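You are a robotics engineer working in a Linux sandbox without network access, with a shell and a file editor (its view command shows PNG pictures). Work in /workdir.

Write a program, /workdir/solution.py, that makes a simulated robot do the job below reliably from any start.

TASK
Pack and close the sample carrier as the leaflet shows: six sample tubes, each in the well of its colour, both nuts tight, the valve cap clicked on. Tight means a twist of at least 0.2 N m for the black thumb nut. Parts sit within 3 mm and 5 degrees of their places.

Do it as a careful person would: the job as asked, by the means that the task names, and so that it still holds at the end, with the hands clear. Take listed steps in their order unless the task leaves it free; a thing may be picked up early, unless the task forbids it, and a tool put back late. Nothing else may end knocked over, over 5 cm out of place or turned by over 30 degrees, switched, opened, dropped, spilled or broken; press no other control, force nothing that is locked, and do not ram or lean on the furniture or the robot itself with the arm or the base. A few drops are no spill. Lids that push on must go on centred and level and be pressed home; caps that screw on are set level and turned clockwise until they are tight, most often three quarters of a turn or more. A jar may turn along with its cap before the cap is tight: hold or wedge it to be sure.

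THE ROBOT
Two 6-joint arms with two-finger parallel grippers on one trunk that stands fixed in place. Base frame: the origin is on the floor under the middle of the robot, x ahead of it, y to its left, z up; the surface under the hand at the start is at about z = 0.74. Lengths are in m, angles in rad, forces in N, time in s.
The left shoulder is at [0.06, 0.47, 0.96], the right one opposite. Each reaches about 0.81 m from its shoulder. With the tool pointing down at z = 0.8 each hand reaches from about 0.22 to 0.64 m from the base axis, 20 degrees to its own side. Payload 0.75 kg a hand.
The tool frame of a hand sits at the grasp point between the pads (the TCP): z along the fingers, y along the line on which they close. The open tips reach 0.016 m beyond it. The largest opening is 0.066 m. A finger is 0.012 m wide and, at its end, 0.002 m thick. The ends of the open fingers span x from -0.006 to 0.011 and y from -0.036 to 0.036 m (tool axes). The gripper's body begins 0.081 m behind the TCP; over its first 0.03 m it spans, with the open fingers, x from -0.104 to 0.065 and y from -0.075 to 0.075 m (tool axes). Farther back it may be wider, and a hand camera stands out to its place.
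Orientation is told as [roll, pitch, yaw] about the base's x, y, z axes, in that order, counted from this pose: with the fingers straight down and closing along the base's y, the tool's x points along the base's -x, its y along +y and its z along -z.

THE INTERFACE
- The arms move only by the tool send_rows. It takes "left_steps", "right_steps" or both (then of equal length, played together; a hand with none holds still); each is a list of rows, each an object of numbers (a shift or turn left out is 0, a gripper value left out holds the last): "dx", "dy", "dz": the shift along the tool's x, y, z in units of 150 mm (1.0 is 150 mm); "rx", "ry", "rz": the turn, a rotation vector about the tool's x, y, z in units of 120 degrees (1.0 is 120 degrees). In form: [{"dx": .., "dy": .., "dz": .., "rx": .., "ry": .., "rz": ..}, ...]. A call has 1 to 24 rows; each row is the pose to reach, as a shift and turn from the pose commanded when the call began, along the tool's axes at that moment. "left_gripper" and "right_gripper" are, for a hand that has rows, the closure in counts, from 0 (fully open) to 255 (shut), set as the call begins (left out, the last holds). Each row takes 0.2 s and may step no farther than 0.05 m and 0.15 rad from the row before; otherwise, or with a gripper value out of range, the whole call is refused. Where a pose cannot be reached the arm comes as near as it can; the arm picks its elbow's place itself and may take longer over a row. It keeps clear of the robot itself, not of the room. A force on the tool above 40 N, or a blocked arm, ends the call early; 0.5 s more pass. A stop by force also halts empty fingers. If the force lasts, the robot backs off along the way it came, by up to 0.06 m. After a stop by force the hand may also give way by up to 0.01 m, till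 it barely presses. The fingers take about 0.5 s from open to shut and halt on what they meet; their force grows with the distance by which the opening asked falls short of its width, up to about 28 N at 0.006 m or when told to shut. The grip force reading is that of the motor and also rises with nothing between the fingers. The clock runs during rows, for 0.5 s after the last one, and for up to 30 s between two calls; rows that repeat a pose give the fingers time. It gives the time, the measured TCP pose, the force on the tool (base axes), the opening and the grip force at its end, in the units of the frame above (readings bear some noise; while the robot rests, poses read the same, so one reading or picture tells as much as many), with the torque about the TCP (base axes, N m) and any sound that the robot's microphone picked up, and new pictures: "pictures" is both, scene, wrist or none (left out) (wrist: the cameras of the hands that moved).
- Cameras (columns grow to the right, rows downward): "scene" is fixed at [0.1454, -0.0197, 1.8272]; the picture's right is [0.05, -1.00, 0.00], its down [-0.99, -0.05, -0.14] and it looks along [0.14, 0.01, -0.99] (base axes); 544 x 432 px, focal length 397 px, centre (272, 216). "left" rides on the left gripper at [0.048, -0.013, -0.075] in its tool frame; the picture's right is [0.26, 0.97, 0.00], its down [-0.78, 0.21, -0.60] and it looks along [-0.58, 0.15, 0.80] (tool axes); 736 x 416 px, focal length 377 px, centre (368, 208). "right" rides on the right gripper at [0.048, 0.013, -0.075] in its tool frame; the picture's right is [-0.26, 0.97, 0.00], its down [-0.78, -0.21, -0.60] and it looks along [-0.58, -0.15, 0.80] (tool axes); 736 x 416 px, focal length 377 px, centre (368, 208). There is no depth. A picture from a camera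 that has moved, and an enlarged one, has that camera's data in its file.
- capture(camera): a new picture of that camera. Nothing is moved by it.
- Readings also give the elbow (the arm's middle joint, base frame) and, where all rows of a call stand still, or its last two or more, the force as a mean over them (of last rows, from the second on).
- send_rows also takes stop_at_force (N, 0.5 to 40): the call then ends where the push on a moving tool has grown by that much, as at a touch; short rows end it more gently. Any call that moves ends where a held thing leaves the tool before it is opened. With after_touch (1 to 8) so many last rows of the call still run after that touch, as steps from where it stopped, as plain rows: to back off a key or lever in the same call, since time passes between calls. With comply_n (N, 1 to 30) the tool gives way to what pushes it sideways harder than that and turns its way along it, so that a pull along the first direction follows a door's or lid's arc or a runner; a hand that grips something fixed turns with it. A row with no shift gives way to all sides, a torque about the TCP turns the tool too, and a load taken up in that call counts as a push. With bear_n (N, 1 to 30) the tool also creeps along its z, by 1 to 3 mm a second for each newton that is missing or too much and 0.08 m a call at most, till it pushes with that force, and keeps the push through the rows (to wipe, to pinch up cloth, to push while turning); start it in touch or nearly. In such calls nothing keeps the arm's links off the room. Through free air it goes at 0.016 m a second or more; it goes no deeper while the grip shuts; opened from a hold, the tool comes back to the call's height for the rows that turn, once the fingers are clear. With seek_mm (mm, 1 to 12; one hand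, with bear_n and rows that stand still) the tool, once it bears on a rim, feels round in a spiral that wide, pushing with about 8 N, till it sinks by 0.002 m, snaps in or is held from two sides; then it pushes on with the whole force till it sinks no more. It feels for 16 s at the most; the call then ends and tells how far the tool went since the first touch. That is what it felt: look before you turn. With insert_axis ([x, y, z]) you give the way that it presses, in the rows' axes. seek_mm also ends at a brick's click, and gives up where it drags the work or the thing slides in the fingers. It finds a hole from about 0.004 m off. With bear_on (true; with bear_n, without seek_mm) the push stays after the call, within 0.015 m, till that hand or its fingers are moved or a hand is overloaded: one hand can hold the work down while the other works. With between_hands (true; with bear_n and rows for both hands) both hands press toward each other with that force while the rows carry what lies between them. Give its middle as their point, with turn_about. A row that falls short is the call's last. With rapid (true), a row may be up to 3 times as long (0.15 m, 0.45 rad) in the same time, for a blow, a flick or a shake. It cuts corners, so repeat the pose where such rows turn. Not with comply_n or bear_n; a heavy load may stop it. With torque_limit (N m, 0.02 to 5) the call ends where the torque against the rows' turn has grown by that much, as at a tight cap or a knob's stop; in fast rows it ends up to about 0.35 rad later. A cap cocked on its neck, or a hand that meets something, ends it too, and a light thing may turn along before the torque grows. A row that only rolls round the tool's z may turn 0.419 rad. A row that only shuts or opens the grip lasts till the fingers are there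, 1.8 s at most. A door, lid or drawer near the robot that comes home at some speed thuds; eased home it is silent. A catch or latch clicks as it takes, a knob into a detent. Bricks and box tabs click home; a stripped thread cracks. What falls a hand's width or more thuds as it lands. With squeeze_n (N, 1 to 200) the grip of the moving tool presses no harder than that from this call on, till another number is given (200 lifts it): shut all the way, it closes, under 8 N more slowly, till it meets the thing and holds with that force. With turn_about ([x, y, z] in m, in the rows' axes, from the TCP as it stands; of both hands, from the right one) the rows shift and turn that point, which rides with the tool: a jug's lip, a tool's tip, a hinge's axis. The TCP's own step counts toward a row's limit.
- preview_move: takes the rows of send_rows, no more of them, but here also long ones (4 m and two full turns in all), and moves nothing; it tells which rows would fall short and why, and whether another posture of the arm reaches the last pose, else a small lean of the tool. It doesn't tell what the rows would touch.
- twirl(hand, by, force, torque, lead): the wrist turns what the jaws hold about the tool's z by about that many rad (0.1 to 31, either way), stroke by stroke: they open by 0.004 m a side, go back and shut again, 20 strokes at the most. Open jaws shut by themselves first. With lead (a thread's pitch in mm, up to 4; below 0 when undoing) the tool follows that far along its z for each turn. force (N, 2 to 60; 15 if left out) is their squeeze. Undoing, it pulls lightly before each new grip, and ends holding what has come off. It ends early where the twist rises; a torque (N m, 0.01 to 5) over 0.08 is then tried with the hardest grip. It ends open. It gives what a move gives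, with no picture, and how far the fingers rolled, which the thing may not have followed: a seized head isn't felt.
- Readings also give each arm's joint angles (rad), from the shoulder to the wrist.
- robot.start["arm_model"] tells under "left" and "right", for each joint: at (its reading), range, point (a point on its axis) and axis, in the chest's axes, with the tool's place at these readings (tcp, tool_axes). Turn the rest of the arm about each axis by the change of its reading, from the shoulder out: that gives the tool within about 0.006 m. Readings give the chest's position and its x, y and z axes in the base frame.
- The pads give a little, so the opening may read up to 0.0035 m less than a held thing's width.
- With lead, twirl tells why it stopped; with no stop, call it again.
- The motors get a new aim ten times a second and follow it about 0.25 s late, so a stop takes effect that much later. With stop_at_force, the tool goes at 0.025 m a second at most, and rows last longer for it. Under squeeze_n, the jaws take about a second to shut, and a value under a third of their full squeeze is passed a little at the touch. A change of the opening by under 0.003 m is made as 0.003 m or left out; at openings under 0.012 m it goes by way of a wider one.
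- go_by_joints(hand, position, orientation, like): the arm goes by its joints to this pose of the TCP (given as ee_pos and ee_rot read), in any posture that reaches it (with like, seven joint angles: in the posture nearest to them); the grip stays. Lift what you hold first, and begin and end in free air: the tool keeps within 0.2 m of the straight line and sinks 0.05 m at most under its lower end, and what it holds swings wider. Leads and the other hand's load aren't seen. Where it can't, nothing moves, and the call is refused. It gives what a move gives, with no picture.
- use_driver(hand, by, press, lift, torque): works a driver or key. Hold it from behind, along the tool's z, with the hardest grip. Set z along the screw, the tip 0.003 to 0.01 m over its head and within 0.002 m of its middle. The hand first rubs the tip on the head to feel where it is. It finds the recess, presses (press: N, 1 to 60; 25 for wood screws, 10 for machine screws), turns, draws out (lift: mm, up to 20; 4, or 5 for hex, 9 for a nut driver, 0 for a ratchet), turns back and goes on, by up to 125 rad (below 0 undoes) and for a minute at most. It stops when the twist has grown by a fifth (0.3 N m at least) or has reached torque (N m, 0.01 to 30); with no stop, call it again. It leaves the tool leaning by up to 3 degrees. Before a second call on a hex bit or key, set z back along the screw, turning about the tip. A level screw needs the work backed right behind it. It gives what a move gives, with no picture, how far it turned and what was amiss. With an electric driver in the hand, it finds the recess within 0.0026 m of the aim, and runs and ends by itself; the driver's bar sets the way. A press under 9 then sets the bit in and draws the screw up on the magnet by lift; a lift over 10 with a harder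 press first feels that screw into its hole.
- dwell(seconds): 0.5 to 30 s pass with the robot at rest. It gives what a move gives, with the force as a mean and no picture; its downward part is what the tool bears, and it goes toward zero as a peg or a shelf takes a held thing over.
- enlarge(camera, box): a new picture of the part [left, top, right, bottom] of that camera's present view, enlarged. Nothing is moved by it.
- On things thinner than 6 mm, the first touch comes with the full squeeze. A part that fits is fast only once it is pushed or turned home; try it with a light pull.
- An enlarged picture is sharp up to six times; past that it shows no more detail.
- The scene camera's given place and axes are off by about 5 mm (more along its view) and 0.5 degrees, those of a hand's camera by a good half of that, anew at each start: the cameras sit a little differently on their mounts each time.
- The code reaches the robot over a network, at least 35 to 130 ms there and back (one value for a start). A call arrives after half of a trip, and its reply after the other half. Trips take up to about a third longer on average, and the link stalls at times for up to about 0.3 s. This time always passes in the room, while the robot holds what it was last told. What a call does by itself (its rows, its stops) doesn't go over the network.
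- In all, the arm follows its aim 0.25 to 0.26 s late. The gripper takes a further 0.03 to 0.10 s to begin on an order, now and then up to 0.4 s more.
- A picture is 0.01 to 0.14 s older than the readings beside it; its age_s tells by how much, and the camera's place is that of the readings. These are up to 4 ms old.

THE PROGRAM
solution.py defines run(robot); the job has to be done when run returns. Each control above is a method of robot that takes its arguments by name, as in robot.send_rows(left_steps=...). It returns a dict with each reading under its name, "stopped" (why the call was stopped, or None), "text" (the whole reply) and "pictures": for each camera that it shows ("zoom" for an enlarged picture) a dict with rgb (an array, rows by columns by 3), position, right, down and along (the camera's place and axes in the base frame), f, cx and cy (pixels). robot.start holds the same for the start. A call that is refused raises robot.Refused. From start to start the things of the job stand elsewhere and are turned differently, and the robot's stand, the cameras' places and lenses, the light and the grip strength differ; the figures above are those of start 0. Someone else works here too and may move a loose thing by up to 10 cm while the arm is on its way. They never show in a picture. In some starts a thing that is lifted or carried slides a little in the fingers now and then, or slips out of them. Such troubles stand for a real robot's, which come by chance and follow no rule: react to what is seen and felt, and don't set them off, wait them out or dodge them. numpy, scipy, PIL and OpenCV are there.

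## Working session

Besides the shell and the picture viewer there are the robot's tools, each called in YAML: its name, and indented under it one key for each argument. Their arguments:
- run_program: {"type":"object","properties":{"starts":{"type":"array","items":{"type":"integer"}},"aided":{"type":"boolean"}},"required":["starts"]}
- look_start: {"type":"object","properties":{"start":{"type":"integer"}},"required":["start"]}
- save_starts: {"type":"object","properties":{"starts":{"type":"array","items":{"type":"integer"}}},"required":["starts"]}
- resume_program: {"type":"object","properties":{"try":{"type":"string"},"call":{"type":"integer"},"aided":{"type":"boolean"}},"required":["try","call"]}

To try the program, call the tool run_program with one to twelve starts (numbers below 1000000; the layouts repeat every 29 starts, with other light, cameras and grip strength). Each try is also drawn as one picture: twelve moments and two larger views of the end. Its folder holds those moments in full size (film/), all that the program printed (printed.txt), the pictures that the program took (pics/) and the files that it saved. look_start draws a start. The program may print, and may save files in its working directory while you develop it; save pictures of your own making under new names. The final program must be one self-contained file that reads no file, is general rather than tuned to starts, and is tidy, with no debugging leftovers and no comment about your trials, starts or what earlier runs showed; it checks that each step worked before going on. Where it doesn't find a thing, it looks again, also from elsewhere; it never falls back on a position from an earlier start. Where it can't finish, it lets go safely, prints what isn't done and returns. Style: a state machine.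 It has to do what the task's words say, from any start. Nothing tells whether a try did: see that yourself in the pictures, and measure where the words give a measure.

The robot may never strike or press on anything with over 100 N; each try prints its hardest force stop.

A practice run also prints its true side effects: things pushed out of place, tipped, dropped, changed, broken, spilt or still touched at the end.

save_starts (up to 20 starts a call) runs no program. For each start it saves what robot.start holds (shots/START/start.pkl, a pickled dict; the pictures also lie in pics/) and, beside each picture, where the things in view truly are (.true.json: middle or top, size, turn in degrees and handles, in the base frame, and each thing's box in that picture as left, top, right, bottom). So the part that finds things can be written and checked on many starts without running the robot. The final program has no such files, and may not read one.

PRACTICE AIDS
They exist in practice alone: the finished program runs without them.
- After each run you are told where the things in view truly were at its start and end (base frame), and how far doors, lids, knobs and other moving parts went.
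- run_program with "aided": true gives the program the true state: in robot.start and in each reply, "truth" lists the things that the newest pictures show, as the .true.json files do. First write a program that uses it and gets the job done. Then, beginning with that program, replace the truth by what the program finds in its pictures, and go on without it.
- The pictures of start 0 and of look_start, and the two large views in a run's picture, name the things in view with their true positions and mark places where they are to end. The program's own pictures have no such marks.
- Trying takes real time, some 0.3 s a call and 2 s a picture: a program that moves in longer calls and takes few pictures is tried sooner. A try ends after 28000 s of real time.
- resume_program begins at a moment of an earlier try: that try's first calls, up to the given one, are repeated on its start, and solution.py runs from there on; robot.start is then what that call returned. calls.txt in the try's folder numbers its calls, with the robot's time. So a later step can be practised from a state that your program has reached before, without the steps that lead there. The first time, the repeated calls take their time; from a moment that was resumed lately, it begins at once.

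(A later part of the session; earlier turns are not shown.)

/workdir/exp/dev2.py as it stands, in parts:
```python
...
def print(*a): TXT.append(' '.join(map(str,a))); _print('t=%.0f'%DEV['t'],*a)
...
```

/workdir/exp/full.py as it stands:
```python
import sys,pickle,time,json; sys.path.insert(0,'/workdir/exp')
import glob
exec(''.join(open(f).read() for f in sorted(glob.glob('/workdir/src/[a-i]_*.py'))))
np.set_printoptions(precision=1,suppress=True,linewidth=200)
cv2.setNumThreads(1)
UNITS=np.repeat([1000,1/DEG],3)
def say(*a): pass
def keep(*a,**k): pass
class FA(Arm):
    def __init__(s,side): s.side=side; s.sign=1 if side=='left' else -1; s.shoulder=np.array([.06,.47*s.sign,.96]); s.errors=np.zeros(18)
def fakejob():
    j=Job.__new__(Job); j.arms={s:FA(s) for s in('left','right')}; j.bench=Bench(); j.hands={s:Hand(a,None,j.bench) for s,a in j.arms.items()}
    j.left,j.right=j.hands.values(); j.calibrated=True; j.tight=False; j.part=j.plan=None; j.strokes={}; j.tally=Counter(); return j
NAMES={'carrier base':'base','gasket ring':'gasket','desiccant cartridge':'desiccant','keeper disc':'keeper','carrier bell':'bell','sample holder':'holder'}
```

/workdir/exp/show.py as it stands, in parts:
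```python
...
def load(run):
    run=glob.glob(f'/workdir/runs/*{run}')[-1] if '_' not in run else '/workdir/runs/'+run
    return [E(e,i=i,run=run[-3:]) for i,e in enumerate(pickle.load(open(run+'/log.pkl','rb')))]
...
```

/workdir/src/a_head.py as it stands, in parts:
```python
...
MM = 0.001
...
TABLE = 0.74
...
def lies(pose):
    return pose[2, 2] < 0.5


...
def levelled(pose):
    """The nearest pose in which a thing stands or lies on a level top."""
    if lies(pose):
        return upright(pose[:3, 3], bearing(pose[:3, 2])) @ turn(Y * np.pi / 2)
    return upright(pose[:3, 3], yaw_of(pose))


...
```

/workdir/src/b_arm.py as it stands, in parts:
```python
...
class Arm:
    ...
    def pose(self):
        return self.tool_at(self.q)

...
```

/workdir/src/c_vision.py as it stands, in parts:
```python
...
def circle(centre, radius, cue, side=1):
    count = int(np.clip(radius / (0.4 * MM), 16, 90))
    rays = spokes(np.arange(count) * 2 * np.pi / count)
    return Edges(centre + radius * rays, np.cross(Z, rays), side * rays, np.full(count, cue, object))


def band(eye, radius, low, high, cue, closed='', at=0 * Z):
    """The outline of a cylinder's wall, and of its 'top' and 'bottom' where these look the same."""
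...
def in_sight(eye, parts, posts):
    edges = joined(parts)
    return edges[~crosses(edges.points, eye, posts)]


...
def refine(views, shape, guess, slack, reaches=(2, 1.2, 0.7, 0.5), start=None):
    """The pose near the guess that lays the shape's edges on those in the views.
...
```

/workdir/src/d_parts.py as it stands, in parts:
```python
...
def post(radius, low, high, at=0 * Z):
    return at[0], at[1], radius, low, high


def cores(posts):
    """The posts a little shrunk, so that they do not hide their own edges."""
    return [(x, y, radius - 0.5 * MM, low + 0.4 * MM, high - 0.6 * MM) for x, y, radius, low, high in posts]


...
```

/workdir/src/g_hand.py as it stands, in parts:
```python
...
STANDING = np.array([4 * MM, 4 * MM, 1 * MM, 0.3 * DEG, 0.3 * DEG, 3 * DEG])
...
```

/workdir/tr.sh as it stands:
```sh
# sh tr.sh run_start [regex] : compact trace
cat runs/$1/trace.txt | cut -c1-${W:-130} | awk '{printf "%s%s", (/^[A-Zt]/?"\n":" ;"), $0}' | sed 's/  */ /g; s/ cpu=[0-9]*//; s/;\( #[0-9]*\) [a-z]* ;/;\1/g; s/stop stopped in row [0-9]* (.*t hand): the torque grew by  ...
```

View /workdir/v/a.png

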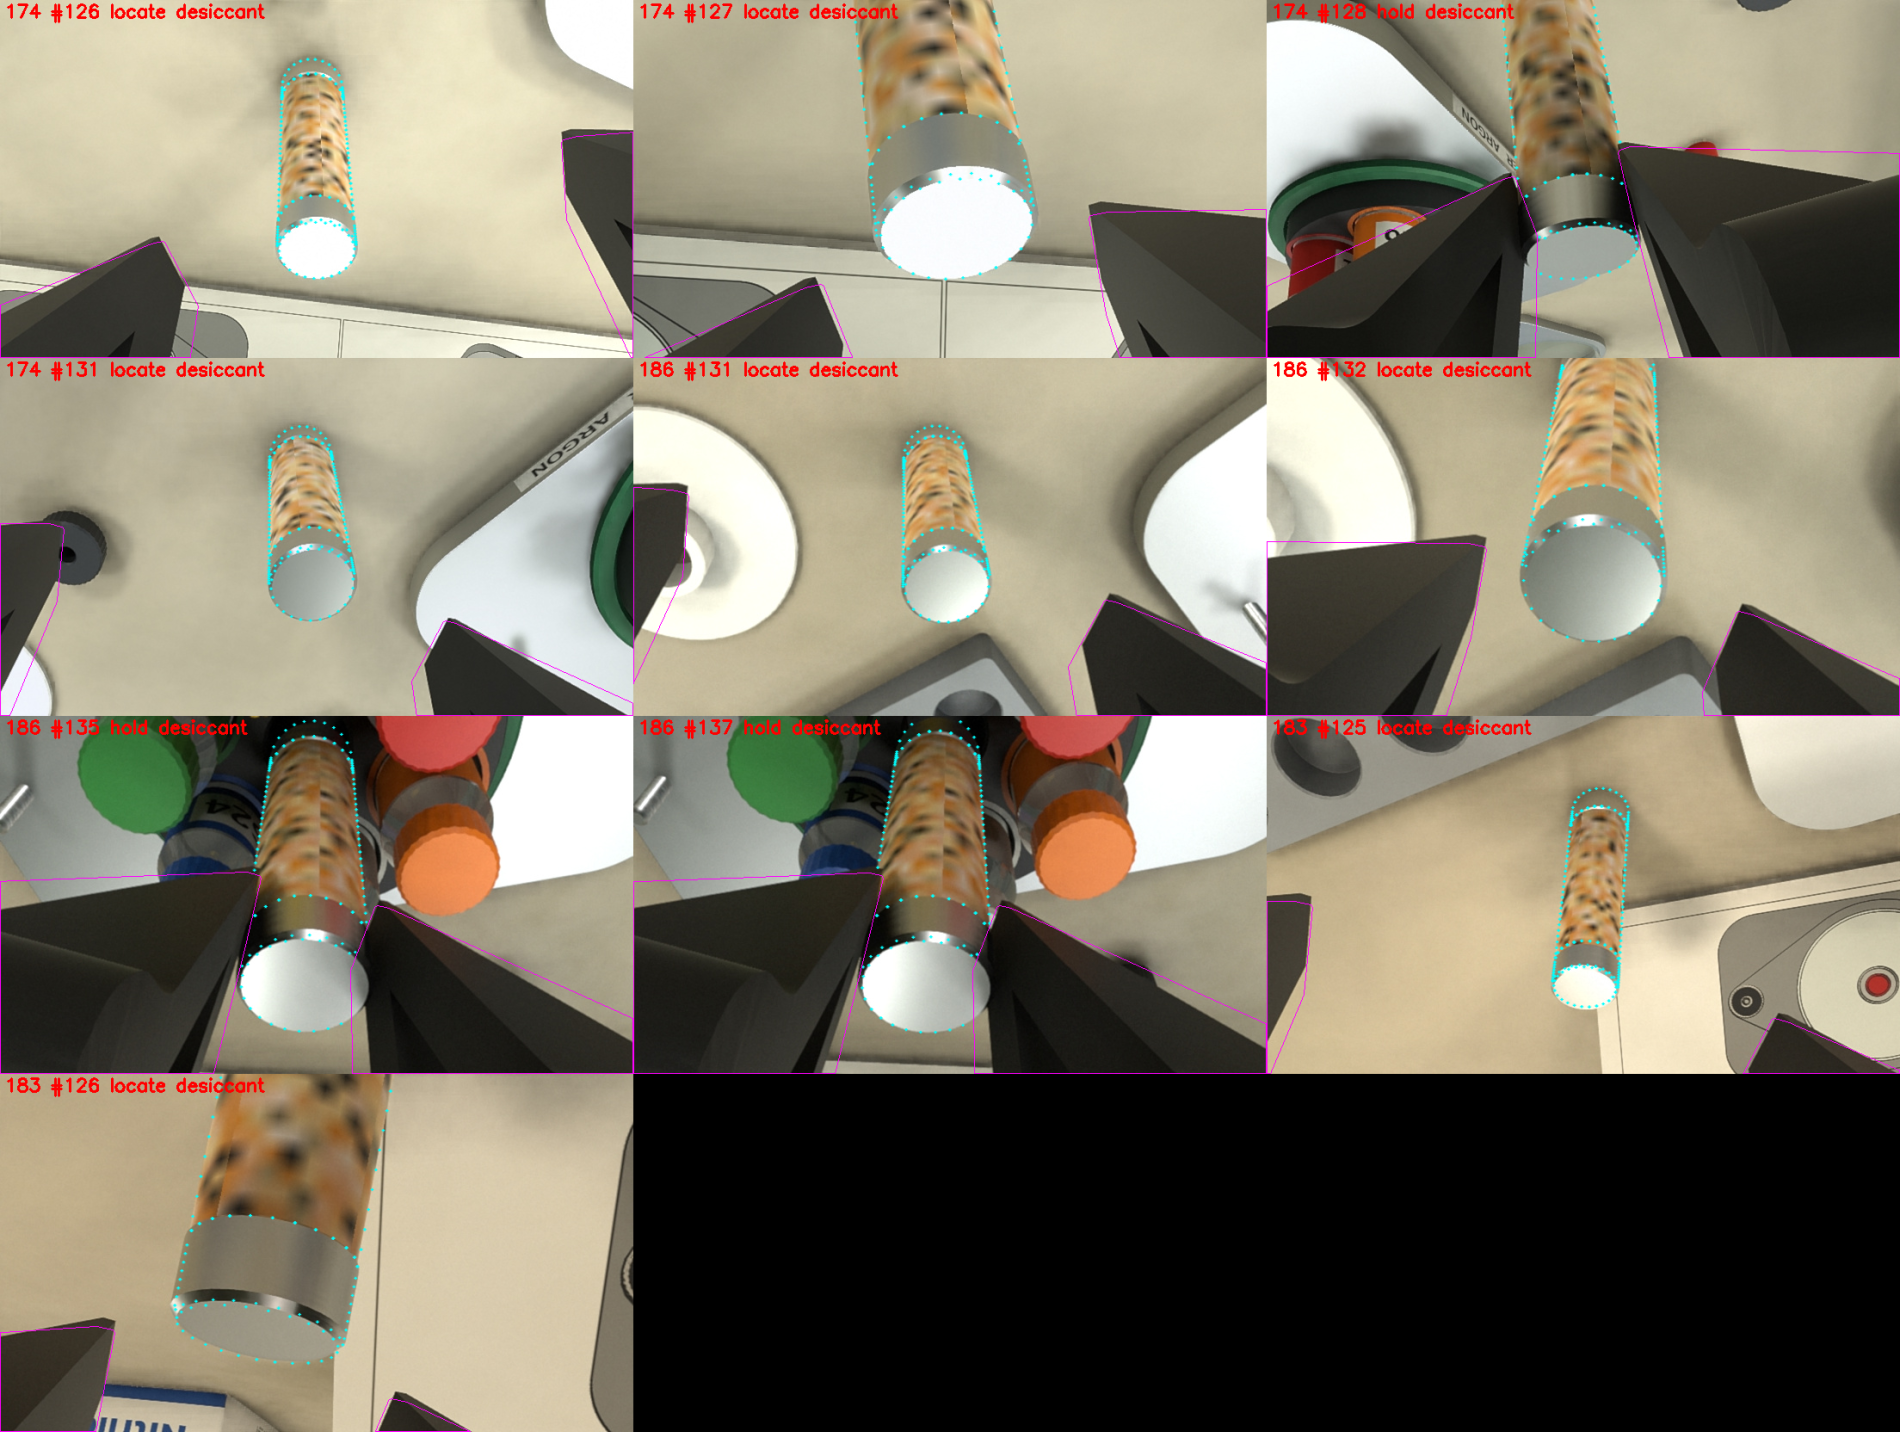

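```bash
cd /workdir/exp; cat > m1.py <<'E'
from show import *
from multiprocessing import Pool
ES=[]
for r in('145','147','153','174','175','181','183','186','193','200'):
    ES+=[e for e in load(r) if e['tag']=='locate' and e['name']=='desiccant' and not lies(e['fit'])][:4]
def mk(p):
    rc,rb,h0,h1,h2,h3,rt=np.array(p)*MM
    return lambda eye: in_sight(eye,[band(eye,rc,h0,h1,'any'),band(eye,rb,h1+.002,h2-.002,'any')[:0] if 0 else sides(eye,rb,h1,h2),band(eye,rc,h2,h3,'any'),circle(Z*.084,rt,'any')],cores([post(rb,0,.084),post(rc,h2,h3)]))
def sides(eye,r,a,b):
    e=band(eye,r,a,b,'any'); return e[abs(e.along[:,2])>.5]
def score(p):
    sh=mk(p); out=[]
    for e in ES:
        g=e['fit'].copy(); g=levelled(g); g[2,3]=TABLE
        f=refine([e['v']],sh,g,STANDING,(1.2,.7,.5)); out.append((f.support,f.pose[2,3]-TABLE))
    return np.mean(out,0)
p=[11,10.5,1,10,74,83,10]
if __name__=='__main__':
  print(len(ES))
  with Pool(2) as pool:
    for it in range(2):
        for k in range(7):
            ds=[-.6,-.3,-.15,0,.15,.3,.6] if it==0 else [-.2,-.1,0,.1,.2]
            qs=[[v+d*(i==k) for i,v in enumerate(p)] for d in ds]; sc=np.array(pool.map(score,qs)); p=qs[sc[:,0].argmax()]
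            print(k,np.round(p,2).tolist(),np.round(sc[:,0],3).tolist(),round(sc[sc[:,0].argmax(),1]*1000,2),flush=True)
E
time python3 m1.py
```

```text
30
0 [10.85, 10.5, 1.0, 10.0, 74.0, 83.0, 10.0] [0.506, 0.597, 0.623, 0.606, 0.552, 0.454, 0.382] 0.83
1 [10.85, 10.65, 1.0, 10.0, 74.0, 83.0, 10.0] [0.543, 0.573, 0.598, 0.623, 0.641, 0.591, 0.455] 0.49
2 [10.85, 10.65, 1.15, 10.0, 74.0, 83.0, 10.0] [0.642, 0.642, 0.641, 0.641, 0.643, 0.639, 0.639] 0.49
3 [10.85, 10.65, 1.15, 10.3, 74.0, 83.0, 10.0] [0.632, 0.635, 0.64, 0.643, 0.642, 0.647, 0.645] 0.46
4 [10.85, 10.65, 1.15, 10.3, 74.15, 83.0, 10.0] [0.617, 0.626, 0.636, 0.647, 0.65, 0.649, 0.625] 0.5
5 [10.85, 10.65, 1.15, 10.3, 74.15, 83.0, 10.0] [0.629, 0.646, 0.649, 0.65, 0.636, 0.622, 0.599] 0.5
6 [10.85, 10.65, 1.15, 10.3, 74.15, 83.0, 10.0] [0.534, 0.583, 0.641, 0.65, 0.617, 0.591, 0.548] 0.5
0 [10.85, 10.65, 1.15, 10.3, 74.15, 83.0, 10.0] [0.551, 0.604, 0.65, 0.636, 0.622] 0.5
1 [10.85, 10.65, 1.15, 10.3, 74.15, 83.0, 10.0] [0.627, 0.644, 0.65, 0.615, 0.581] 0.5
2 [10.85, 10.65, 0.95, 10.3, 74.15, 83.0, 10.0] [0.651, 0.65, 0.65, 0.651, 0.651] 0.51
3 [10.85, 10.65, 0.95, 10.4, 74.15, 83.0, 10.0] [0.647, 0.649, 0.651, 0.652, 0.65] 0.5
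4 [10.85, 10.65, 0.95, 10.4, 74.15, 83.0, 10.0] [0.64, 0.651, 0.652, 0.651, 0.647] 0.5
5 [10.85, 10.65, 0.95, 10.4, 74.15, 82.9, 10.0] [0.649, 0.652, 0.652, 0.645, 0.63] 0.49
6 [10.85, 10.65, 0.95, 10.4, 74.15, 82.9, 10.0] [0.638, 0.65, 0.652, 0.629, 0.608] 0.49
real	0m6.656s
user	0m11.027s
sys	0m0.270s
```

```bash
cd /workdir; ls runs/031_start174 runs/031_start174/pics | head -20; W=150 sh tr.sh 031_start189 '^(SURVEY|CHOOSE|Set|Giv|SHIFT)' | cut -c1-260 | head -24; cd exp; time python3 p4.py 15 9 6 26
```

```text
runs/031_start174:
calls.txt
film
film.png
log.pkl
pics
printed.txt
solution.py
trace.txt

runs/031_start174/pics:
000_left.json
000_left.png
000_right.json
000_right.png
000_scene.json
000_scene.png
006_zoom.json
006_zoom.png
008_zoom.json
SURVEY t=112 call=56 ; survey {'desiccant': 0.74} gasket:409,422 red:492,-64 yellow:366,164 green:678,147 blue:423,-42 white:497,-123 orange:563,-249 desiccant:693,64 keep
CHOOSE t=151 call=92 ; plan State.PICK ('left', 10) 0.99
CHOOSE gasket t=199 call=119 ; plan State.PICK ('left', 20) 0.81
CHOOSE yellow tube t=230 call=140 ; plan State.PICK ('left', 40) 2.42
CHOOSE green tube t=264 call=165 ; plan State.PICK ('left', 20) 0.79
CHOOSE blue tube t=300 call=189 ; plan State.PICK ('left', 40) 2.14
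CHOOSE red tube t=330 call=211 ; plan State.SHIFT ('right', 10) 1.47
SHIFT white tube t=330 call=211 ; #93 locate [-0.7 -0.6 1. ] 0.93 114 ; #94 locate [ 0.3 0.2 -0.3] 0.93 114 ; gap 21.80 [ 0.4 -0.6 0.2 0.2 -0.2 0.1] ; #95 hold [-0.4 -0.1 -0.1 0.1 0.3 -0. ] 0.64 0.64 88 ; put down [ 0. -0.3 0.2]
CHOOSE white tube t=364 call=231 ; plan State.PICK ('left', 10) 0.77
CHOOSE white tube t=402 call=254 ; plan State.SHIFT ('right', 10) 1.51
SHIFT orange tube t=402 call=254 ; #107 locate [-0.1 -0.3 0.4] 0.92 114 ; #108 locate [-0.4 -0.2 0.2] 0.84 114 ; gap 21.80 [-1.2 -1.5 -1.4 -0.3 0.2 0.2] ; #109 hold [ 0.6 -0.1 -2.9 -0.3 -0.1 0. ] 0.80 0.80 90 ; put down [-1.3 1.1 0.5]
CHOOSE orange tube t=436 call=274 ; plan State.PICK ('left', 20) 0.81
CHOOSE orange tube t=503 call=297 ; plan None None inf
Setback in CHOOSE: no hand can get at the desiccant
SURVEY desiccant t=515 call=302 ; survey {'desiccant': 0.74} desiccant:693,64 keeper:393,-205 bell:587,458 firstnut:389,226 secondnut:437,80 valvecap:337,-85 base:551,144 holder:588,
CHOOSE desiccant t=554 call=338 ; plan None None inf
Setback in CHOOSE: no hand can get at the desiccant
SURVEY desiccant t=554 call=338 ; survey {'desiccant': 0.75} desiccant:691,73 keeper:393,-205 bell:587,458 firstnut:389,226 secondnut:437,80 valvecap:337,-85 base:551,144 holder:588,
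CHOOSE desiccant t=596 call=374 ; plan None None inf
Setback in CHOOSE: no hand can get at the desiccant
SURVEY desiccant t=596 call=374 ; survey {'desiccant': 0.75} desiccant:691,73 keeper:393,-205 bell:587,458 firstnut:389,226 secondnut:437,80 valvecap:337,-85 base:551,144 holder:588,
CHOOSE desiccant t=638 call=410 ; plan None None inf
Setback in CHOOSE: no hand can get at the desiccant
Giving up: too many setbacks
9 9s ['holder'] red>r0.5 | gre>r0.5 | des>r3.5 | st1 l l5 a60 | TOW 230 base [-150.6   72.8] 48 | l l5 a59 | l l-5 a59
15 17s ['holder'] whi>r0.5 | ora>r0.5 | des:l4.6 | kee>r0.8 | st1 l l5 a59 | sec:r3.6 | l l5 a59 | r l40 a35
26 15s  whi>r2.7 | red>r0.5 | yel>r1.1 | ora>r0.5 | des>r1.1 | st1 l l5 a60 | TOW 155 base [-90.5 108.4] 16 | l l5 a59 | l l10 a49 | val>r0.7
6 33s  ora>r1.0 | blu>r0.5 | red>r1.1 | yel>r0.5 | whi>r0.5 | st1 l l5 a59 | sec>l0.6 | sec:r4.0 | l l5 a59 | l l5 a30
real	0m42.697s
user	1m13.839s
sys	0m0.068s
```

```bash
cd /workdir; for r in 174 175 181 186 193; do echo "== $r"; W=130 sh tr.sh 031_start$r '^(Set|RUN_DOWN|TIGHTEN|SET_NUT|CLICK|CHECK (valve|bell)|SEAT bell|PRESS)' | sed 's/ t=[0-9]* call=[0-9]*//; s/#[0-9]* //g; s/\(entering\|home\) \(\[[^]]*\]\) \[[^]]*\]/\1 \2/g; s/carrier \[[^]]*\]/c/g; s/nut \[[^]]*\]/n/g;s/hold \[[^]]*\]/h/g' | cut -c1-700; done | head -70
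```

```text
== 174
PRESS_GASKET gasket ; gasket [-0. 0. 15.5] 0.15 115.50 0.62 84
SEAT bell ; base right [-0. -0.6 -1. -0.1 0. 0.1] 0.81 124 ; base left [0. 0. 0. 0. 0. 0.] 0.00 0 ; hold ; h 0.46 0.46 617 ; settle 3 0.32 ; entering [ 2. -1.7 5.8] ; base right [ 0.3 -0.4 -0.4 -0. 0. 0.2] 0.85 128 ; base left [0. 0. 0. 0. 0. 0.] 0.00 0 ; hold ; h 0.45 0.45 620 ; settle 2 0.41 ; entering [ 0.4 -0.3 4.2] ; base right [ 0.2 -0.2 -0.5 0. 0.1 0.1] 0.86 142 ; base left [0. 0. 0. 0. 0. 0.] 0.00 0 ; hold ; h 0.41 0.40 618 ; settle 1 0.45 ; entering [-0.2 -0.8 4.6] ; base right [-0.5 0. -1. -0. 0.1 -0.1] 0.84 147 ; base left [0. 0. 0. 0. 0. 0.] 0.00 0 ; hold ; h 0.40 0.39 628 ; settle 3 0.32 ; entering [-0.7 -0.4 1.5] ; home [-0.3 -0.8 4. ]
CHECK bell ; CHECK [-0.7 0.6 -0.4 0.2 0.2 -0.6] 0.46 292
SET_NUT first nut ; h 0.85 0.85 39 ; c 0.75 75 ; stud [-0.2 0.4 -0. ] 0.70 ; settle 1 0.39 ; on [ 1.6 -2.5 8. ] ; h 0.90 0.90 38 ; c 0.72 84 ; stud [-0. 0.4 -0. ] 0.46 ; settle 3 0.13 ; on [-1.2 -0.2 5.3]
RUN_DOWN first nut ; strokes ('left', array([ 5., 60.])) ; n 0.97 ; c 0.82 56 ; proud 4.56 5.70
SET_NUT second nut ; h 0.96 0.96 39 ; c 0.72 64 ; stud [ 0.1 -0.5 0. ] 0.70 ; settle 2 0.46 ; on [0.1 0.3 5.5]
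TIGHTEN second nut ; n 0.95 ; c 0.95 39 ; proud 5.60 5.70 ; TQ 3.92 24.10 ; bout [(np.float64(0.2032139186726516), True), (np.float64(0.06835395269454692), True)]
CLICK_CAP valve cap ; h 1.00 1.00 13 ; knob [-0.6 -1.4 0.1] 0.23 140 ; settle 0 0.42 ; on [0.7 0. 0.5] ; heard: snap ; push 1.00 [ 1. 0.7 -0.7] 1
CHECK valve cap ; CHECK [-0.9 -0. -0.5 0.3 -0.2 -0. ] 1.00 43
== 175
PRESS_GASKET gasket ; gasket [-0.1 -0. 23.7] 8.11 158.72 0.86 89 ; settle 2 0.93 ; pressed 0.07 0.00 [-0.3 -1.2 2.4 -0.1 -0.1 -0.2] ; gasket [ 0.1 0.5 15.6] 0.14 115.30 0.70 79
SEAT bell ; base right [ 0.7 -1.5 -0.4 -0.1 -0.2 -0.2] 0.85 109 ; base left [0. 0. 0. 0. 0. 0.] 0.00 0 ; hold ; h 0.45 0.45 625 ; settle 4 0.60 ; entering [-0.6 0.4 -0. ] ; home [ 1.1 -0.8 3.2]
CHECK bell ; CHECK [-0.5 -0.1 -0.1 0.4 0.1 -0.1] 0.48 292
SET_NUT first nut ; h 0.73 0.73 41 ; c 0.96 53 ; stud [0. 0. 0.] 0.00 ; settle 2 0.35 ; on [-1. 1. 4.9]
RUN_DOWN first nut ; strokes ('left', array([ 5., 60.])) ; n 0.97 ; c 0.79 61 ; proud 4.73 5.70
SET_NUT second nut ; h 0.95 0.96 39 ; c 0.81 78 ; stud [-0.1 -0.4 0. ] 0.75 ; settle 2 0.21 ; on [0.3 0.2 5.5]
TIGHTEN second nut ; n 1.00 ; c 0.96 78 ; proud 5.77 5.70 ; TQ 17.62 23.80 ; bout [(np.float64(0.005322126004454475), True), (np.float64(0.307493140721804), True)]
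CLICK_CAP valve cap ; h 1.00 1.00 13 ; knob [-1.2 0.2 0. ] 0.29 128 ; settle 1 0.47 ; on [ 1. -0.9 2.7] ; push 1.00 [ 0.5 -0.8 0.3] 0 ; push 1.50 [ 0.6 -1. -0. ] 0 ; heard: snap ; push 2.00 [ 1.1 -1. -1. ] 1
CHECK valve cap ; CHECK [-0.8 0.5 -0.1 -0.1 -0. -0. ] 1.00 43
== 181
PRESS_GASKET gasket ; gasket [-0.2 -0.1 25.4] 10.29 -6.91 0.78 102 ; settle 0 1.13 ; pressed 0.07 0.00 [ 3.2 -0.9 6.7 -0.2 -0.7 0.1] ; gasket [-0.1 -0. 25.8] 10.66 -15.78 0.82 102 ; settle 1 0.51 ; pressed 0.07 0.00 [ 2.1 -1.8 7. -0.3 -0.7 0.1] ; gasket [-0.2 0. 25.7] 10.57 -0.64 0.80 99 ; settle 2 1.02 ; pressed 0.07 0.00 [ 2.3 -1.7 1.1 -0.2 -0.4 0.1] ; gasket [-0.4 -0.4 23.2] 7.22 -37.78 0.80 98 ; settle 0 1.07 ; pressed 0.07 0.00 [-0.4 -1.3 2.6 -0.1 -0.3 -0.3] ; gasket [-0.3 -0.6 15. ] 0.21 -3.71 0.57 80
SEAT bell ; base right [ 0.6 -0.5 -0.5 -0.2 -0.1 -0.1] 0.91 113 ; base left [ 0.2 -0.1 0. -0. -0. -0. ] 1.00 3 ; hold ; h 0.44 0.44 609 ; settle 4 0.80 ; entering [0.2 0.1 0.9] ; home [ 0.9 -0.4 3.2]
CHECK bell ; CHECK [-0.6 -0.1 -1.2 0.3 0.1 0.1] 0.53 292
SET_NUT first nut ; h 0.80 0.81 38 ; c 0.90 81 ; stud [0. 0. 0.] 0.00 ; settle 5 1.51 ; on [0.3 0.3 5.6]
RUN_DOWN first nut ; strokes ('left', array([ 5., 60.])) ; n 0.94 ; c 0.83 56 ; proud 5.35 5.70
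SET_NUT second nut ; h 0.11 0.82 38 ; c 0.81 71 ; stud [ 0.1 -0.4 0. ] 0.63 ; settle 5 0.57 ; on [0.5 0.4 5.8]
TIGHTEN second nut ; n 0.86 ; c 0.96 58 ; proud 5.06 5.70 ; TQ 12.24 23.80 ; bout [(np.float64(0.0999562236080922), True), (np.float64(0.21360579795098067), True)]
CLICK_CAP valve cap ; h 1.00 1.00 13 ; knob [ 1.5 -0.1 0.1] 0.23 120 ; settle 2 0.40 ; on [-1.1 0. 0.9] ; heard: snap ; push 1.00 [-1.1 0.3 -0.3] 1
CHECK valve cap ; CHECK [ 0.3 -0.1 -0.3 -0.1 -0. -0. ] 1.00 43
== 186
PRESS_GASKET gasket ; gasket [-0.5 0.1 15.1] 0.25 79.33 0.60 80
SEAT bell ; base right [-0.3 -0.3 -0.3 -0.1 0.1 0.3] 0.82 115 ; base left [0. 0. 0. 0. 0. 0.] 0.00 0 ; hold ; h 0.46 0.45 587 ; settle 4 0.97 ; entering [-0.3 -0.7 0.3] ; home [ 0.3 -0.7 3.2]
CHECK bell ; CHECK [-0.8 -0.3 -0.4 0.3 0.1 -0.4] 0.50 292
SET_NUT first nut ; h 0.83 0.83 41 ; c 0.75 73 ; stud [-0.3 0.5 -0. ] 0.72 ; settle 5 0.40 ; on [-0.1 0.2 5.1]
RUN_DOWN first nut ; strokes ('left', array([ 5., 60.])) ; n 0.96 ; c 0.81 52 ; proud 4.46 5.70
SET_NUT second nut ; h 0.92 0.94 37 ; c 0.68 47 ; stud [ 0. -0.5 0. ] 0.71 ; settle 5 0.65 ; on [0.8 0.1 5.4]
TIGHTEN second nut ; n 0.99 ; c 0.73 66 ; proud 5.48 5.70 ; TQ 9.15 24.10 ; bout [(np.float64(0.02878784951928015), True), (np.float64(0.15973975994364054), True)]
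Setback in PICK: the valve cap is not where it was seen
CLICK_CAP valve cap ; h 0.99 0.99 17 ; knob [1.1 0.1 0.3] 0.68 62 ; settle 2 0.61 ; on [ 0. -0.4 1. ] ; heard: snap ; push 1.00 [-0.6 0.1 -0.2] 1
CHECK valve cap ; CHECK [-0.4 -1. -0.3 -0.1 -0.1 0. ] 0.97 43
== 193
PRESS_GASKET gasket ; gasket [ 0.1 0.2 15.2] 0.13 -175.72 0.58 77
Setback in PICK: stopped in row 5 (left hand): the held thing left the tool; the commanded pose is now the measured one
SEAT bell ; base right [ 0.6 -0.2 -1. -0.1 -0.1 -0.2] 0.77 117 ; base left [0. 0. 0. 0. 0. 0.] 0.00 0 ; hold ; h 0.47 0.47 596 ; settle 3 0.49 ; entering [ 0.3 -1. 4.1] ; base right [-0. -0.1 -1. -0.1 -0. 0. ] 0.71 145 ; base left [0. 0. 0. 0. 0. 0.] 0.00 0 ; hold ; h 0.44 0.44 599 ; settle 5 0.91 ; entering [-0.2 -1. 0.4] ; home [ 0.6 -1. 3. ]
CHECK bell ; CHECK [-0.4 0.1 -0.8 0.2 0.1 -0.4] 0.47 292
SET_NUT first nut ; h 0.90 0.89 38 ; c 0.68 79 ; stud [-0.2 0.3 -0. ] 0.70 ; settle 0 0.45 ; on [-0.9 0.2 5.8]
RUN_DOWN first nut ; strokes ('left', array([ 5., 60.])) ; n 0.93 ; c 0.80 54 ; proud 4.56 5.70
SET_NUT second nut ; h 0.92 0.92 40 ; c 0.76 67 ; stud [-0. -0.4 0. ] 0.70 ; settle 2 0.31 ; on [0.7 0.3 5. ]
TIGHTEN second nut ; n 0.90 ; c 0.64 63 ; proud 11.57 5.70 ; TQ 18.55 23.80 ; bout [(np.float64(0.010522757141465), True), (np.float64(0.323714309556685), True)]
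CLICK_CAP valve cap ; h 1.00 1.00 14 ; knob [-0.5 -1.8 0. ] 0.27 141 ; settle 2 0.27 ; on [-0.1 0.1 0.7] ; push 1.00 [-0. 0.1 0.3] 0 ; heard: snap ; push 1.50 [-0.2 0.5 -0.6] 1
CHECK valve cap ; CHECK [-1.2 0.7 -0.2 0.2 -0.2 -0. ] 1.00 43
```

```bash
cd /workdir; for f in runs/*/trace.txt; do grep -B7 -A1 -H "held thing left" $f | grep -E "^runs[^ ]*[-:](PICK|SHIFT|SEAT|SET_NUT|CLICK|Setback)|heard" | cut -c1-150; done | head -40; echo; grep -h "^Setback" runs/0[23]*/trace.txt | sed 's/row [0-9]*//; s/\(red\|green\|blue\|white\|yellow\|orange\) tube/tube/' | cut -c1-110 | sort | uniq -c | sort -rn | head -30
```

```text
runs/031_start193/trace.txt-PICK bell t=707 call=416 cpu=107
runs/031_start193/trace.txt:Setback in PICK: stopped in row 5 (left hand): the held thing left the tool; the commanded pose is now the measured one

     16 Setback in CHOOSE: the gasket was not found
     14 Setback in RECOVER: go_by_joints was refused: it found no way there; nothing moved
     10 Setback in PICK: the tube is not where it was seen
      9 Setback in CHECK: the tube is not at its place
      4 Setback in SHIFT: the tube is not where it was seen
      4 Setback in SEAT: the base is not where it was seen
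      4 Setback in CHOOSE: the tube was not found
      4 Setback in CHOOSE: the desiccant was not found
      4 Setback in CHOOSE: no hand can get at the desiccant
      3 Setback in CHECK: the desiccant is not at its place
      1 Setback in RECOVER: the left arm did not get where it was sent
      1 Setback in PRESS_GASKET: the gasket is not on its seat
      1 Setback in PICK: the valve cap is not where it was seen
      1 Setback in PICK: the second nut is not where it was seen
      1 Setback in PICK: the right arm did not get where it was sent
      1 Setback in PICK: stopped in  (left hand): the held thing left the tool; the commanded pose is now the measured
```

```bash
cd /workdir; W=130 sh tr.sh 031_start194 | grep -v '^RECOVER' | cut -c1-260 | sed -n '3,44p'; tail -5 runs/031_start193/printed.txt | cut -c1-300
```

```text
SURVEY t=108 call=56 ; survey {'keeper': 0.45} gasket:420,434 red:694,-77 yellow:607,-207 green:472,286 blue:394,-156 white:462,-180 orange:399,77 desi ; survey {'keeper': 0.73} gasket:421,435 red:694,-77 yellow:607,-207 green:472,286 blue:394,-156 white:462,-
CHOOSE t=189 call=128 ; plan State.PICK ('left', 10) 1.30
PICK gasket t=189 call=128 ; #62 locate [-0.2 -0.6 0.8] 0.91 144 ; #63 locate [0.5 0.1 0.2] 1.00 39 ; settle 0 1.04 ; gap 7.00 [-1.4 0.1 0.4 0.1 0.1 0.4]
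SEAT gasket t=217 call=142 ; #65 base right [ 1.3 0.1 -0.2 0. -0. -0.1] 0.88 491 ; #66 base left [ 0.7 0.1 0.2 -0.1 -0.1 0.1] 0.98 172 ; #67 #68 hold ; hold [-2.2 0.7 0. -0.7 -0.6 1. ] 0.85 0.84 184 ; settle 3 0.48
PRESS_GASKET gasket t=238 call=154 ; #70 gasket [-0.2 0.4 15.8] 0.11 160.41 0.69 82
CHOOSE gasket t=247 call=159 ; plan State.PICK ('left', 30) 1.38
PICK green tube t=247 call=159 ; #73 locate [ 0. -0.2 0.5] 0.74 116 ; #74 locate [-0.3 -0.5 0.4] 0.84 94 ; gap 21.60 [-0.9 -1.3 -0.4 -0.2 0. -0.3]
SEAT green tube t=263 call=169 ; #76 base left [-0.6 -0.3 -0.4 -0. -0.1 0.2] 0.93 113 ; #77 hold [-0. 1.1 0.1 1. -0.2 -0. ] 0.73 0.72 89 ; settle 2 0.65 ; entering [-0.6 -0.2 0.5] [-0.8 0.3 0.5 -0.4 -0.1 -0. ] ; home [ 0.1 -0.6 3.8] [-0.2 -0.1 3.7 -0.4 -0.3 -0
CHECK green tube t=282 call=180 ; #79 CHECK [-0.9 0.2 0.5 0.3 0.4 0. ] 0.90 71
CHOOSE green tube t=282 call=181 ; plan State.PICK ('left', 20) 0.57
PICK orange tube t=282 call=181 ; #82 locate [-0.4 0. 0.8] 0.95 116 ; #83 locate [ 0.1 0.2 -0.1] 0.96 104 ; gap 21.80 [ 2.3 2.9 0.2 0.1 -0.2 0.2]
SEAT orange tube t=296 call=192 ; #85 base left [-0.3 -0.1 0.1 -0.1 0. -0.2] 0.84 238 ; #86 hold [-0.9 -1.5 0.6 -1.5 0.8 -0. ] 0.88 0.66 90 ; settle 3 1.06 ; entering [-1.4 -0.1 -1.1] [-0.9 -0.1 -1.1 0. 0.4 0. ] ; home [ 1.3 -1.8 4.2] [ 1. -1.8 4.2 -0. -0.3 -0
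CHECK orange tube t=316 call=204 ; #88 CHECK [-0.9 0.7 0.7 0.2 0.2 0. ] 0.83 91
CHOOSE orange tube t=316 call=205 ; plan None None inf ; plan State.SHIFT ('right', 10) 1.84
SHIFT blue tube t=316 call=205 ; #91 locate [0.1 0. 0.2] 0.79 114 ; #92 locate [-0.1 0.3 0.4] 0.82 114 ; settle 2 0.83 ; gap 21.60 [-0.4 -0.9 0.1 0.1 -0. -0.1] ; #93 hold [-0.3 -0. 0.1 0.2 0.1 -0. ] 0.82 0.82 87 ; put down [-0.3 1.1 0.4] ; heard: thud, thud
CHOOSE blue tube t=355 call=228 ; plan State.PICK ('left', 30) 1.14
PICK blue tube t=355 call=228 ; #96 locate [-9.3 3.9 0. ] 0.00 114
Setback in PICK: the blue tube is not where it was seen
SURVEY blue tube t=375 call=237 ; survey {'keeper': 0.44, 'blue tube': 0.0} red:694,-77 yellow:606,-207 blue tube:None white:462,-180 desiccant:353,145 keeper:Non ; survey {'keeper': 0.73, 'blue tube': 0.0} red:694,-77 yellow:607,-207 blue tube:None white:462,
CHOOSE blue tube t=499 call=345 ; plan None None inf ; plan State.SHIFT ('right', 10) 1.69
SHIFT white tube t=499 call=345 ; #149 locate [-0.2 0. 0.6] 0.82 114 ; #150 locate [-0.1 -0.4 0.1] 0.81 114 ; gap 21.50 [ 0.1 -0.1 1. 0.2 -0. -0.1] ; #151 hold [-0.2 -0.4 0.4 -0.4 0.2 -0. ] 0.88 0.87 90 ; put down [-2.2 2.3 0.4] ; heard: thud
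CHOOSE white tube t=537 call=363 ; plan State.PICK ('left', 20) 0.99
PICK white tube t=537 call=363 ; #154 locate [-6.9 7.4 0. ] 0.03 114
Setback in PICK: the white tube is not where it was seen
SURVEY white tube t=558 call=372 ; survey {'keeper': 0.71, 'blue tube': 0.0, 'white tube': 0.57} red:693,-77 yellow:606,-207 blue tube:None white:435,409L desiccan ; survey {'keeper': 0.73, 'blue tube': 0.0, 'white tube': 0.64} red:694,-77 yellow:606,-207 blue
CHOOSE white tube t=710 call=480 ; plan State.PICK ('left', 20) 1.19
PICK white tube t=710 call=480 ; #207 locate [-3. -5.3 -0.2] 0.14 116
Setback in PICK: the white tube is not where it was seen
SURVEY white tube t=729 call=486 ; survey {'keeper': 0.67, 'blue tube': 0.0, 'white tube': 0.64} red:693,-77 yellow:606,-207 blue tube:None white:732,284L desiccan ; survey {'keeper': 0.68, 'blue tube': 0.0, 'white tube': 0.64} red:694,-77 yellow:606,-207 blue
CHOOSE white tube t=873 call=594 ; plan None None inf ; plan State.SHIFT ('right', 20) 1.89
SHIFT yellow tube t=873 call=594 ; #260 locate [-0.3 -0. 0.6] 0.79 114 ; #261 locate [0.9 0.1 1.1] 0.98 114 ; settle 2 1.75 ; gap 21.60 [-1.7 -0.2 -4.1 -0.3 0.4 0.2] ; #262 hold [-0.6 -0.8 -0.9 -0.3 -0.5 0. ] 0.97 0.99 87 ; put down [ 0.5 -0.2 0.8] ; heard: cr
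CHOOSE yellow tube t=919 call=615 ; plan State.PICK ('left', 30) 1.19
PICK yellow tube t=919 call=615 ; #265 locate [-0.2 -6.6 0. ] 0.00 114
Setback in PICK: the yellow tube is not where it was seen
SURVEY yellow tube t=941 call=624 ; survey {'keeper': 0.44, 'yellow tube': 0.0, 'blue tube': 0.0, 'white tube': 0.6} red:693,-77 yellow tube:None blue tube:None whi ; survey {'keeper': 0.71, 'yellow tube': 0.0, 'blue tube': 0.0, 'white tube': 0.63} red:694,-76
CHOOSE yellow tube t=1086 call=732 ; plan State.PICK ('left', 20) 0.99
PICK white tube t=1086 call=732 ; #318 locate [ 4.2 -9.3 -0. ] 0.22 114
Setback in PICK: the white tube is not where it was seen
SURVEY white tube t=1105 call=738 ; survey {'keeper': 0.45, 'yellow tube': 0.0, 'blue tube': 0.0, 'white tube': 0.67} red:693,-77 yellow tube:None blue tube:None wh ; survey {'keeper': 0.71, 'yellow tube': 0.0, 'blue tube': 0.0, 'white tube': 0.66} red:694,-77
CHOOSE white tube t=1249 call=846 ; plan None None inf
CHECK yellow tube t=1249 call=846 ; #371 CHECK [0. 0. 0. 0. 0. 0.] 0.00 0 ; #372 CHECK [-1.3 1.1 0.1 1.1 -0.3 0. ] 0.20 114
Setback in CHECK: the yellow tube is not at its place
t=733 Setback in PICK: stopped in row 5 (left hand): the held thing left the tool; the commanded pose is now the measured one
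t=1621 The carrier is packed and closed.
```

```bash
cd /workdir; W=130 sh tr.sh 031_start181 '^(SEAT keeper|SET_NUT sec)' | cut -c1-900; for f in runs/03*/trace.txt; do awk -v f=$f '/^[A-Z]/{st=$1" "$2" "$3} /^  hold/{s=$0; gsub(/[][]/," ",s); n=split(s,a," "); if (a[2]^2+a[3]^2+a[4]^2>9 && st!~/gasket/|| a[5]^2+a[6]^2>9) print substr(f,15,3),st,$0}' $f; done; cd exp;  python3 show.py 181 "tag=='hold' and (name=='keeper' or name=='second nut')" 3 6
```

```text
SEAT keeper t=684 call=413 ; #142 base left [-0.2 -0.2 0.1 0. 0. -0. ] 0.96 11 ; #143 hold [-1.8 9.1 3.6 4.9 -4.8 0. ] 0.12 0.19 91 ; settle 2 0.63 ; entering [ 0.9 -0.5 2.7] [ 0.7 -0.6 2.8 0.1 -0.4 -0.7] ; home [ 3.2 -2.5 13.3] [ 2.7 -2.4 13.4 -0.5 -1.4 -1.4] ; #144 base left [-0.1 0.1 -0. 0. 0. 0.1] 1.00 7 ; #145 hold [ 1.2 -6.7 -7.6 3.7 3.5 -0. ] 0.21 0.79 102 ; settle 5 1.68 ; entering [-2. -0.7 -1.3] [-1.9 -0.8 -1.3 0.1 0.3 -0.1] ; home [ 1.3 -3.5 3.5] [ 1.2 -3.4 3.5 -0.2 -0.3 -0.4]
SET_NUT second nut t=1024 call=574 ; #175 hold [ 0.3 -0.3 -4. 1.3 0.2 -1.2] 0.11 0.82 38 ; #176 carrier [ 0.3 2. 0.3 -0. 0.1 0.9] 0.81 71 ; stud [ 0.1 -0.4 0. ] 0.63 ; settle 5 0.57 ; on [0.5 0.4 5.8]
174 SET_NUT first nut   hold [-0.3  1.  -0.   6.8  3.  -0. ] 0.90 0.90 38
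180 SEAT gasket t=172   hold [-0.6  0.2 -4.2 -2.5 -2.  -0.1] 0.55 0.85 161
181 SHIFT white tube   hold [-0.5  0.7 -3.6  0.5  0.2  0. ] 0.58 0.67 89
181 SEAT keeper t=684   hold [-1.8  9.1  3.6  4.9 -4.8  0. ] 0.12 0.19 91
181 SEAT keeper t=684   hold [ 1.2 -6.7 -7.6  3.7  3.5 -0. ] 0.21 0.79 102
181 SET_NUT second nut   hold [ 0.3 -0.3 -4.   1.3  0.2 -1.2] 0.11 0.82 38
183 SEAT desiccant t=524   hold [-0.3  0.3 -3.1  4.7  6.3  0.3] 0.56 0.61 79
193 SHIFT keeper t=632   hold [ 0.3  0.2  0.5 -0.6 -3.   0. ] 0.81 0.81 90
193 SET_NUT first nut   hold [ 0.1 -0.3 -0.3  1.1  2.8 -0. ] 0.90 0.89 38
193 SHIFT valve cap   hold [-0.7 -0.2  0.8  2.6 -2.2 -0. ] 0.98 0.98 17
3
```

View /workdir/v/a.png

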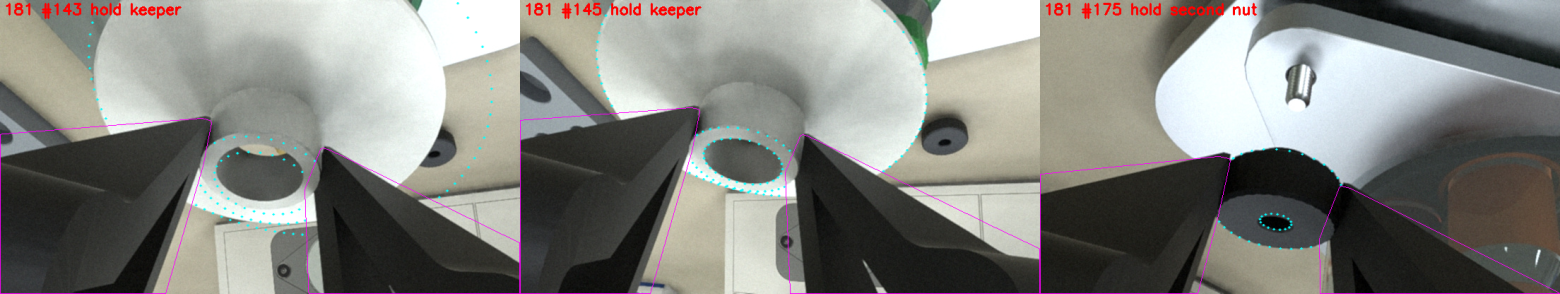

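```bash
cd /workdir; python3 - <<'E'
import numpy as np,glob
from PIL import Image
for d in sorted(glob.glob('runs/03*_start*'))+sorted(glob.glob('runs/029_start*'))[:8]:
    out=[]
    for side,k in(('left',0),('right',1)):
        try: im=np.array(Image.open(f'{d}/pics/000_{side}.png').convert('RGB'))
        except: continue
        out.append('%s top %d p75 %d p85 %d p92 %d'%(side,np.median(im[:60,:,1]),*np.percentile(im[...,1],[75,85,92])))
    print(d[-3:],' | '.join(out))
E
grep -n "start=" src/*.py
```

```text
145 left top 144 p75 183 p85 193 p92 200 | right top 130 p75 145 p85 163 p92 193
147 left top 177 p75 208 p85 221 p92 236 | right top 167 p75 168 p85 174 p92 181
152 left top 180 p75 196 p85 208 p92 228 | right top 170 p75 168 p85 174 p92 180
153 left top 100 p75 120 p85 124 p92 128 | right top 144 p75 146 p85 156 p92 173
174 left top 180 p75 205 p85 213 p92 220 | right top 190 p75 196 p85 205 p92 223
175 left top 154 p75 186 p85 191 p92 202 | right top 126 p75 127 p85 132 p92 156
179 left top 172 p75 176 p85 183 p92 202 | right top 152 p75 147 p85 157 p92 177
180 left top 192 p75 203 p85 212 p92 223 | right top 158 p75 156 p85 163 p92 168
181 left top 155 p75 180 p85 191 p92 201 | right top 150 p75 151 p85 158 p92 165
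183 left top 184 p75 189 p85 195 p92 202 | right top 192 p75 190 p85 197 p92 208
186 left top 152 p75 159 p85 165 p92 170 | right top 144 p75 145 p85 149 p92 154
188 left top 163 p75 194 p85 200 p92 207 | right top 179 p75 180 p85 187 p92 193
189 left top 181 p75 196 p85 202 p92 207 | right top 146 p75 189 p85 197 p92 204
193 left top 178 p75 202 p85 210 p92 223 | right top 179 p75 192 p85 200 p92 218
194 left top 191 p75 205 p85 211 p92 223 | right top 120 p75 187 p85 195 p92 204
200 left top 204 p75 218 p85 226 p92 245 | right top 220 p75 216 p85 226 p92 234
128 left top 174 p75 192 p85 198 p92 209 | right top 177 p75 168 p85 176 p92 186
129 left top 173 p75 205 p85 208 p92 213 | right top 172 p75 167 p85 184 p92 206
130 left top 174 p75 207 p85 213 p92 222 | right top 181 p75 183 p85 190 p92 200
131 left top 174 p75 188 p85 196 p92 223 | right top 167 p75 177 p85 186 p92 195
132 left top 193 p75 215 p85 229 p92 245 | right top 114 p75 110 p85 115 p92 121
133 left top 193 p75 214 p85 222 p92 234 | right top 191 p75 203 p85 211 p92 226
134 left top 163 p75 179 p85 187 p92 203 | right top 174 p75 170 p85 179 p92 186
135 left top 188 p75 201 p85 207 p92 227 | right top 192 p75 193 p85 198 p92 202
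src/c_vision.py:208:def refine(views, shape, guess, slack, reaches=(2, 1.2, 0.7, 0.5), start=None):
```

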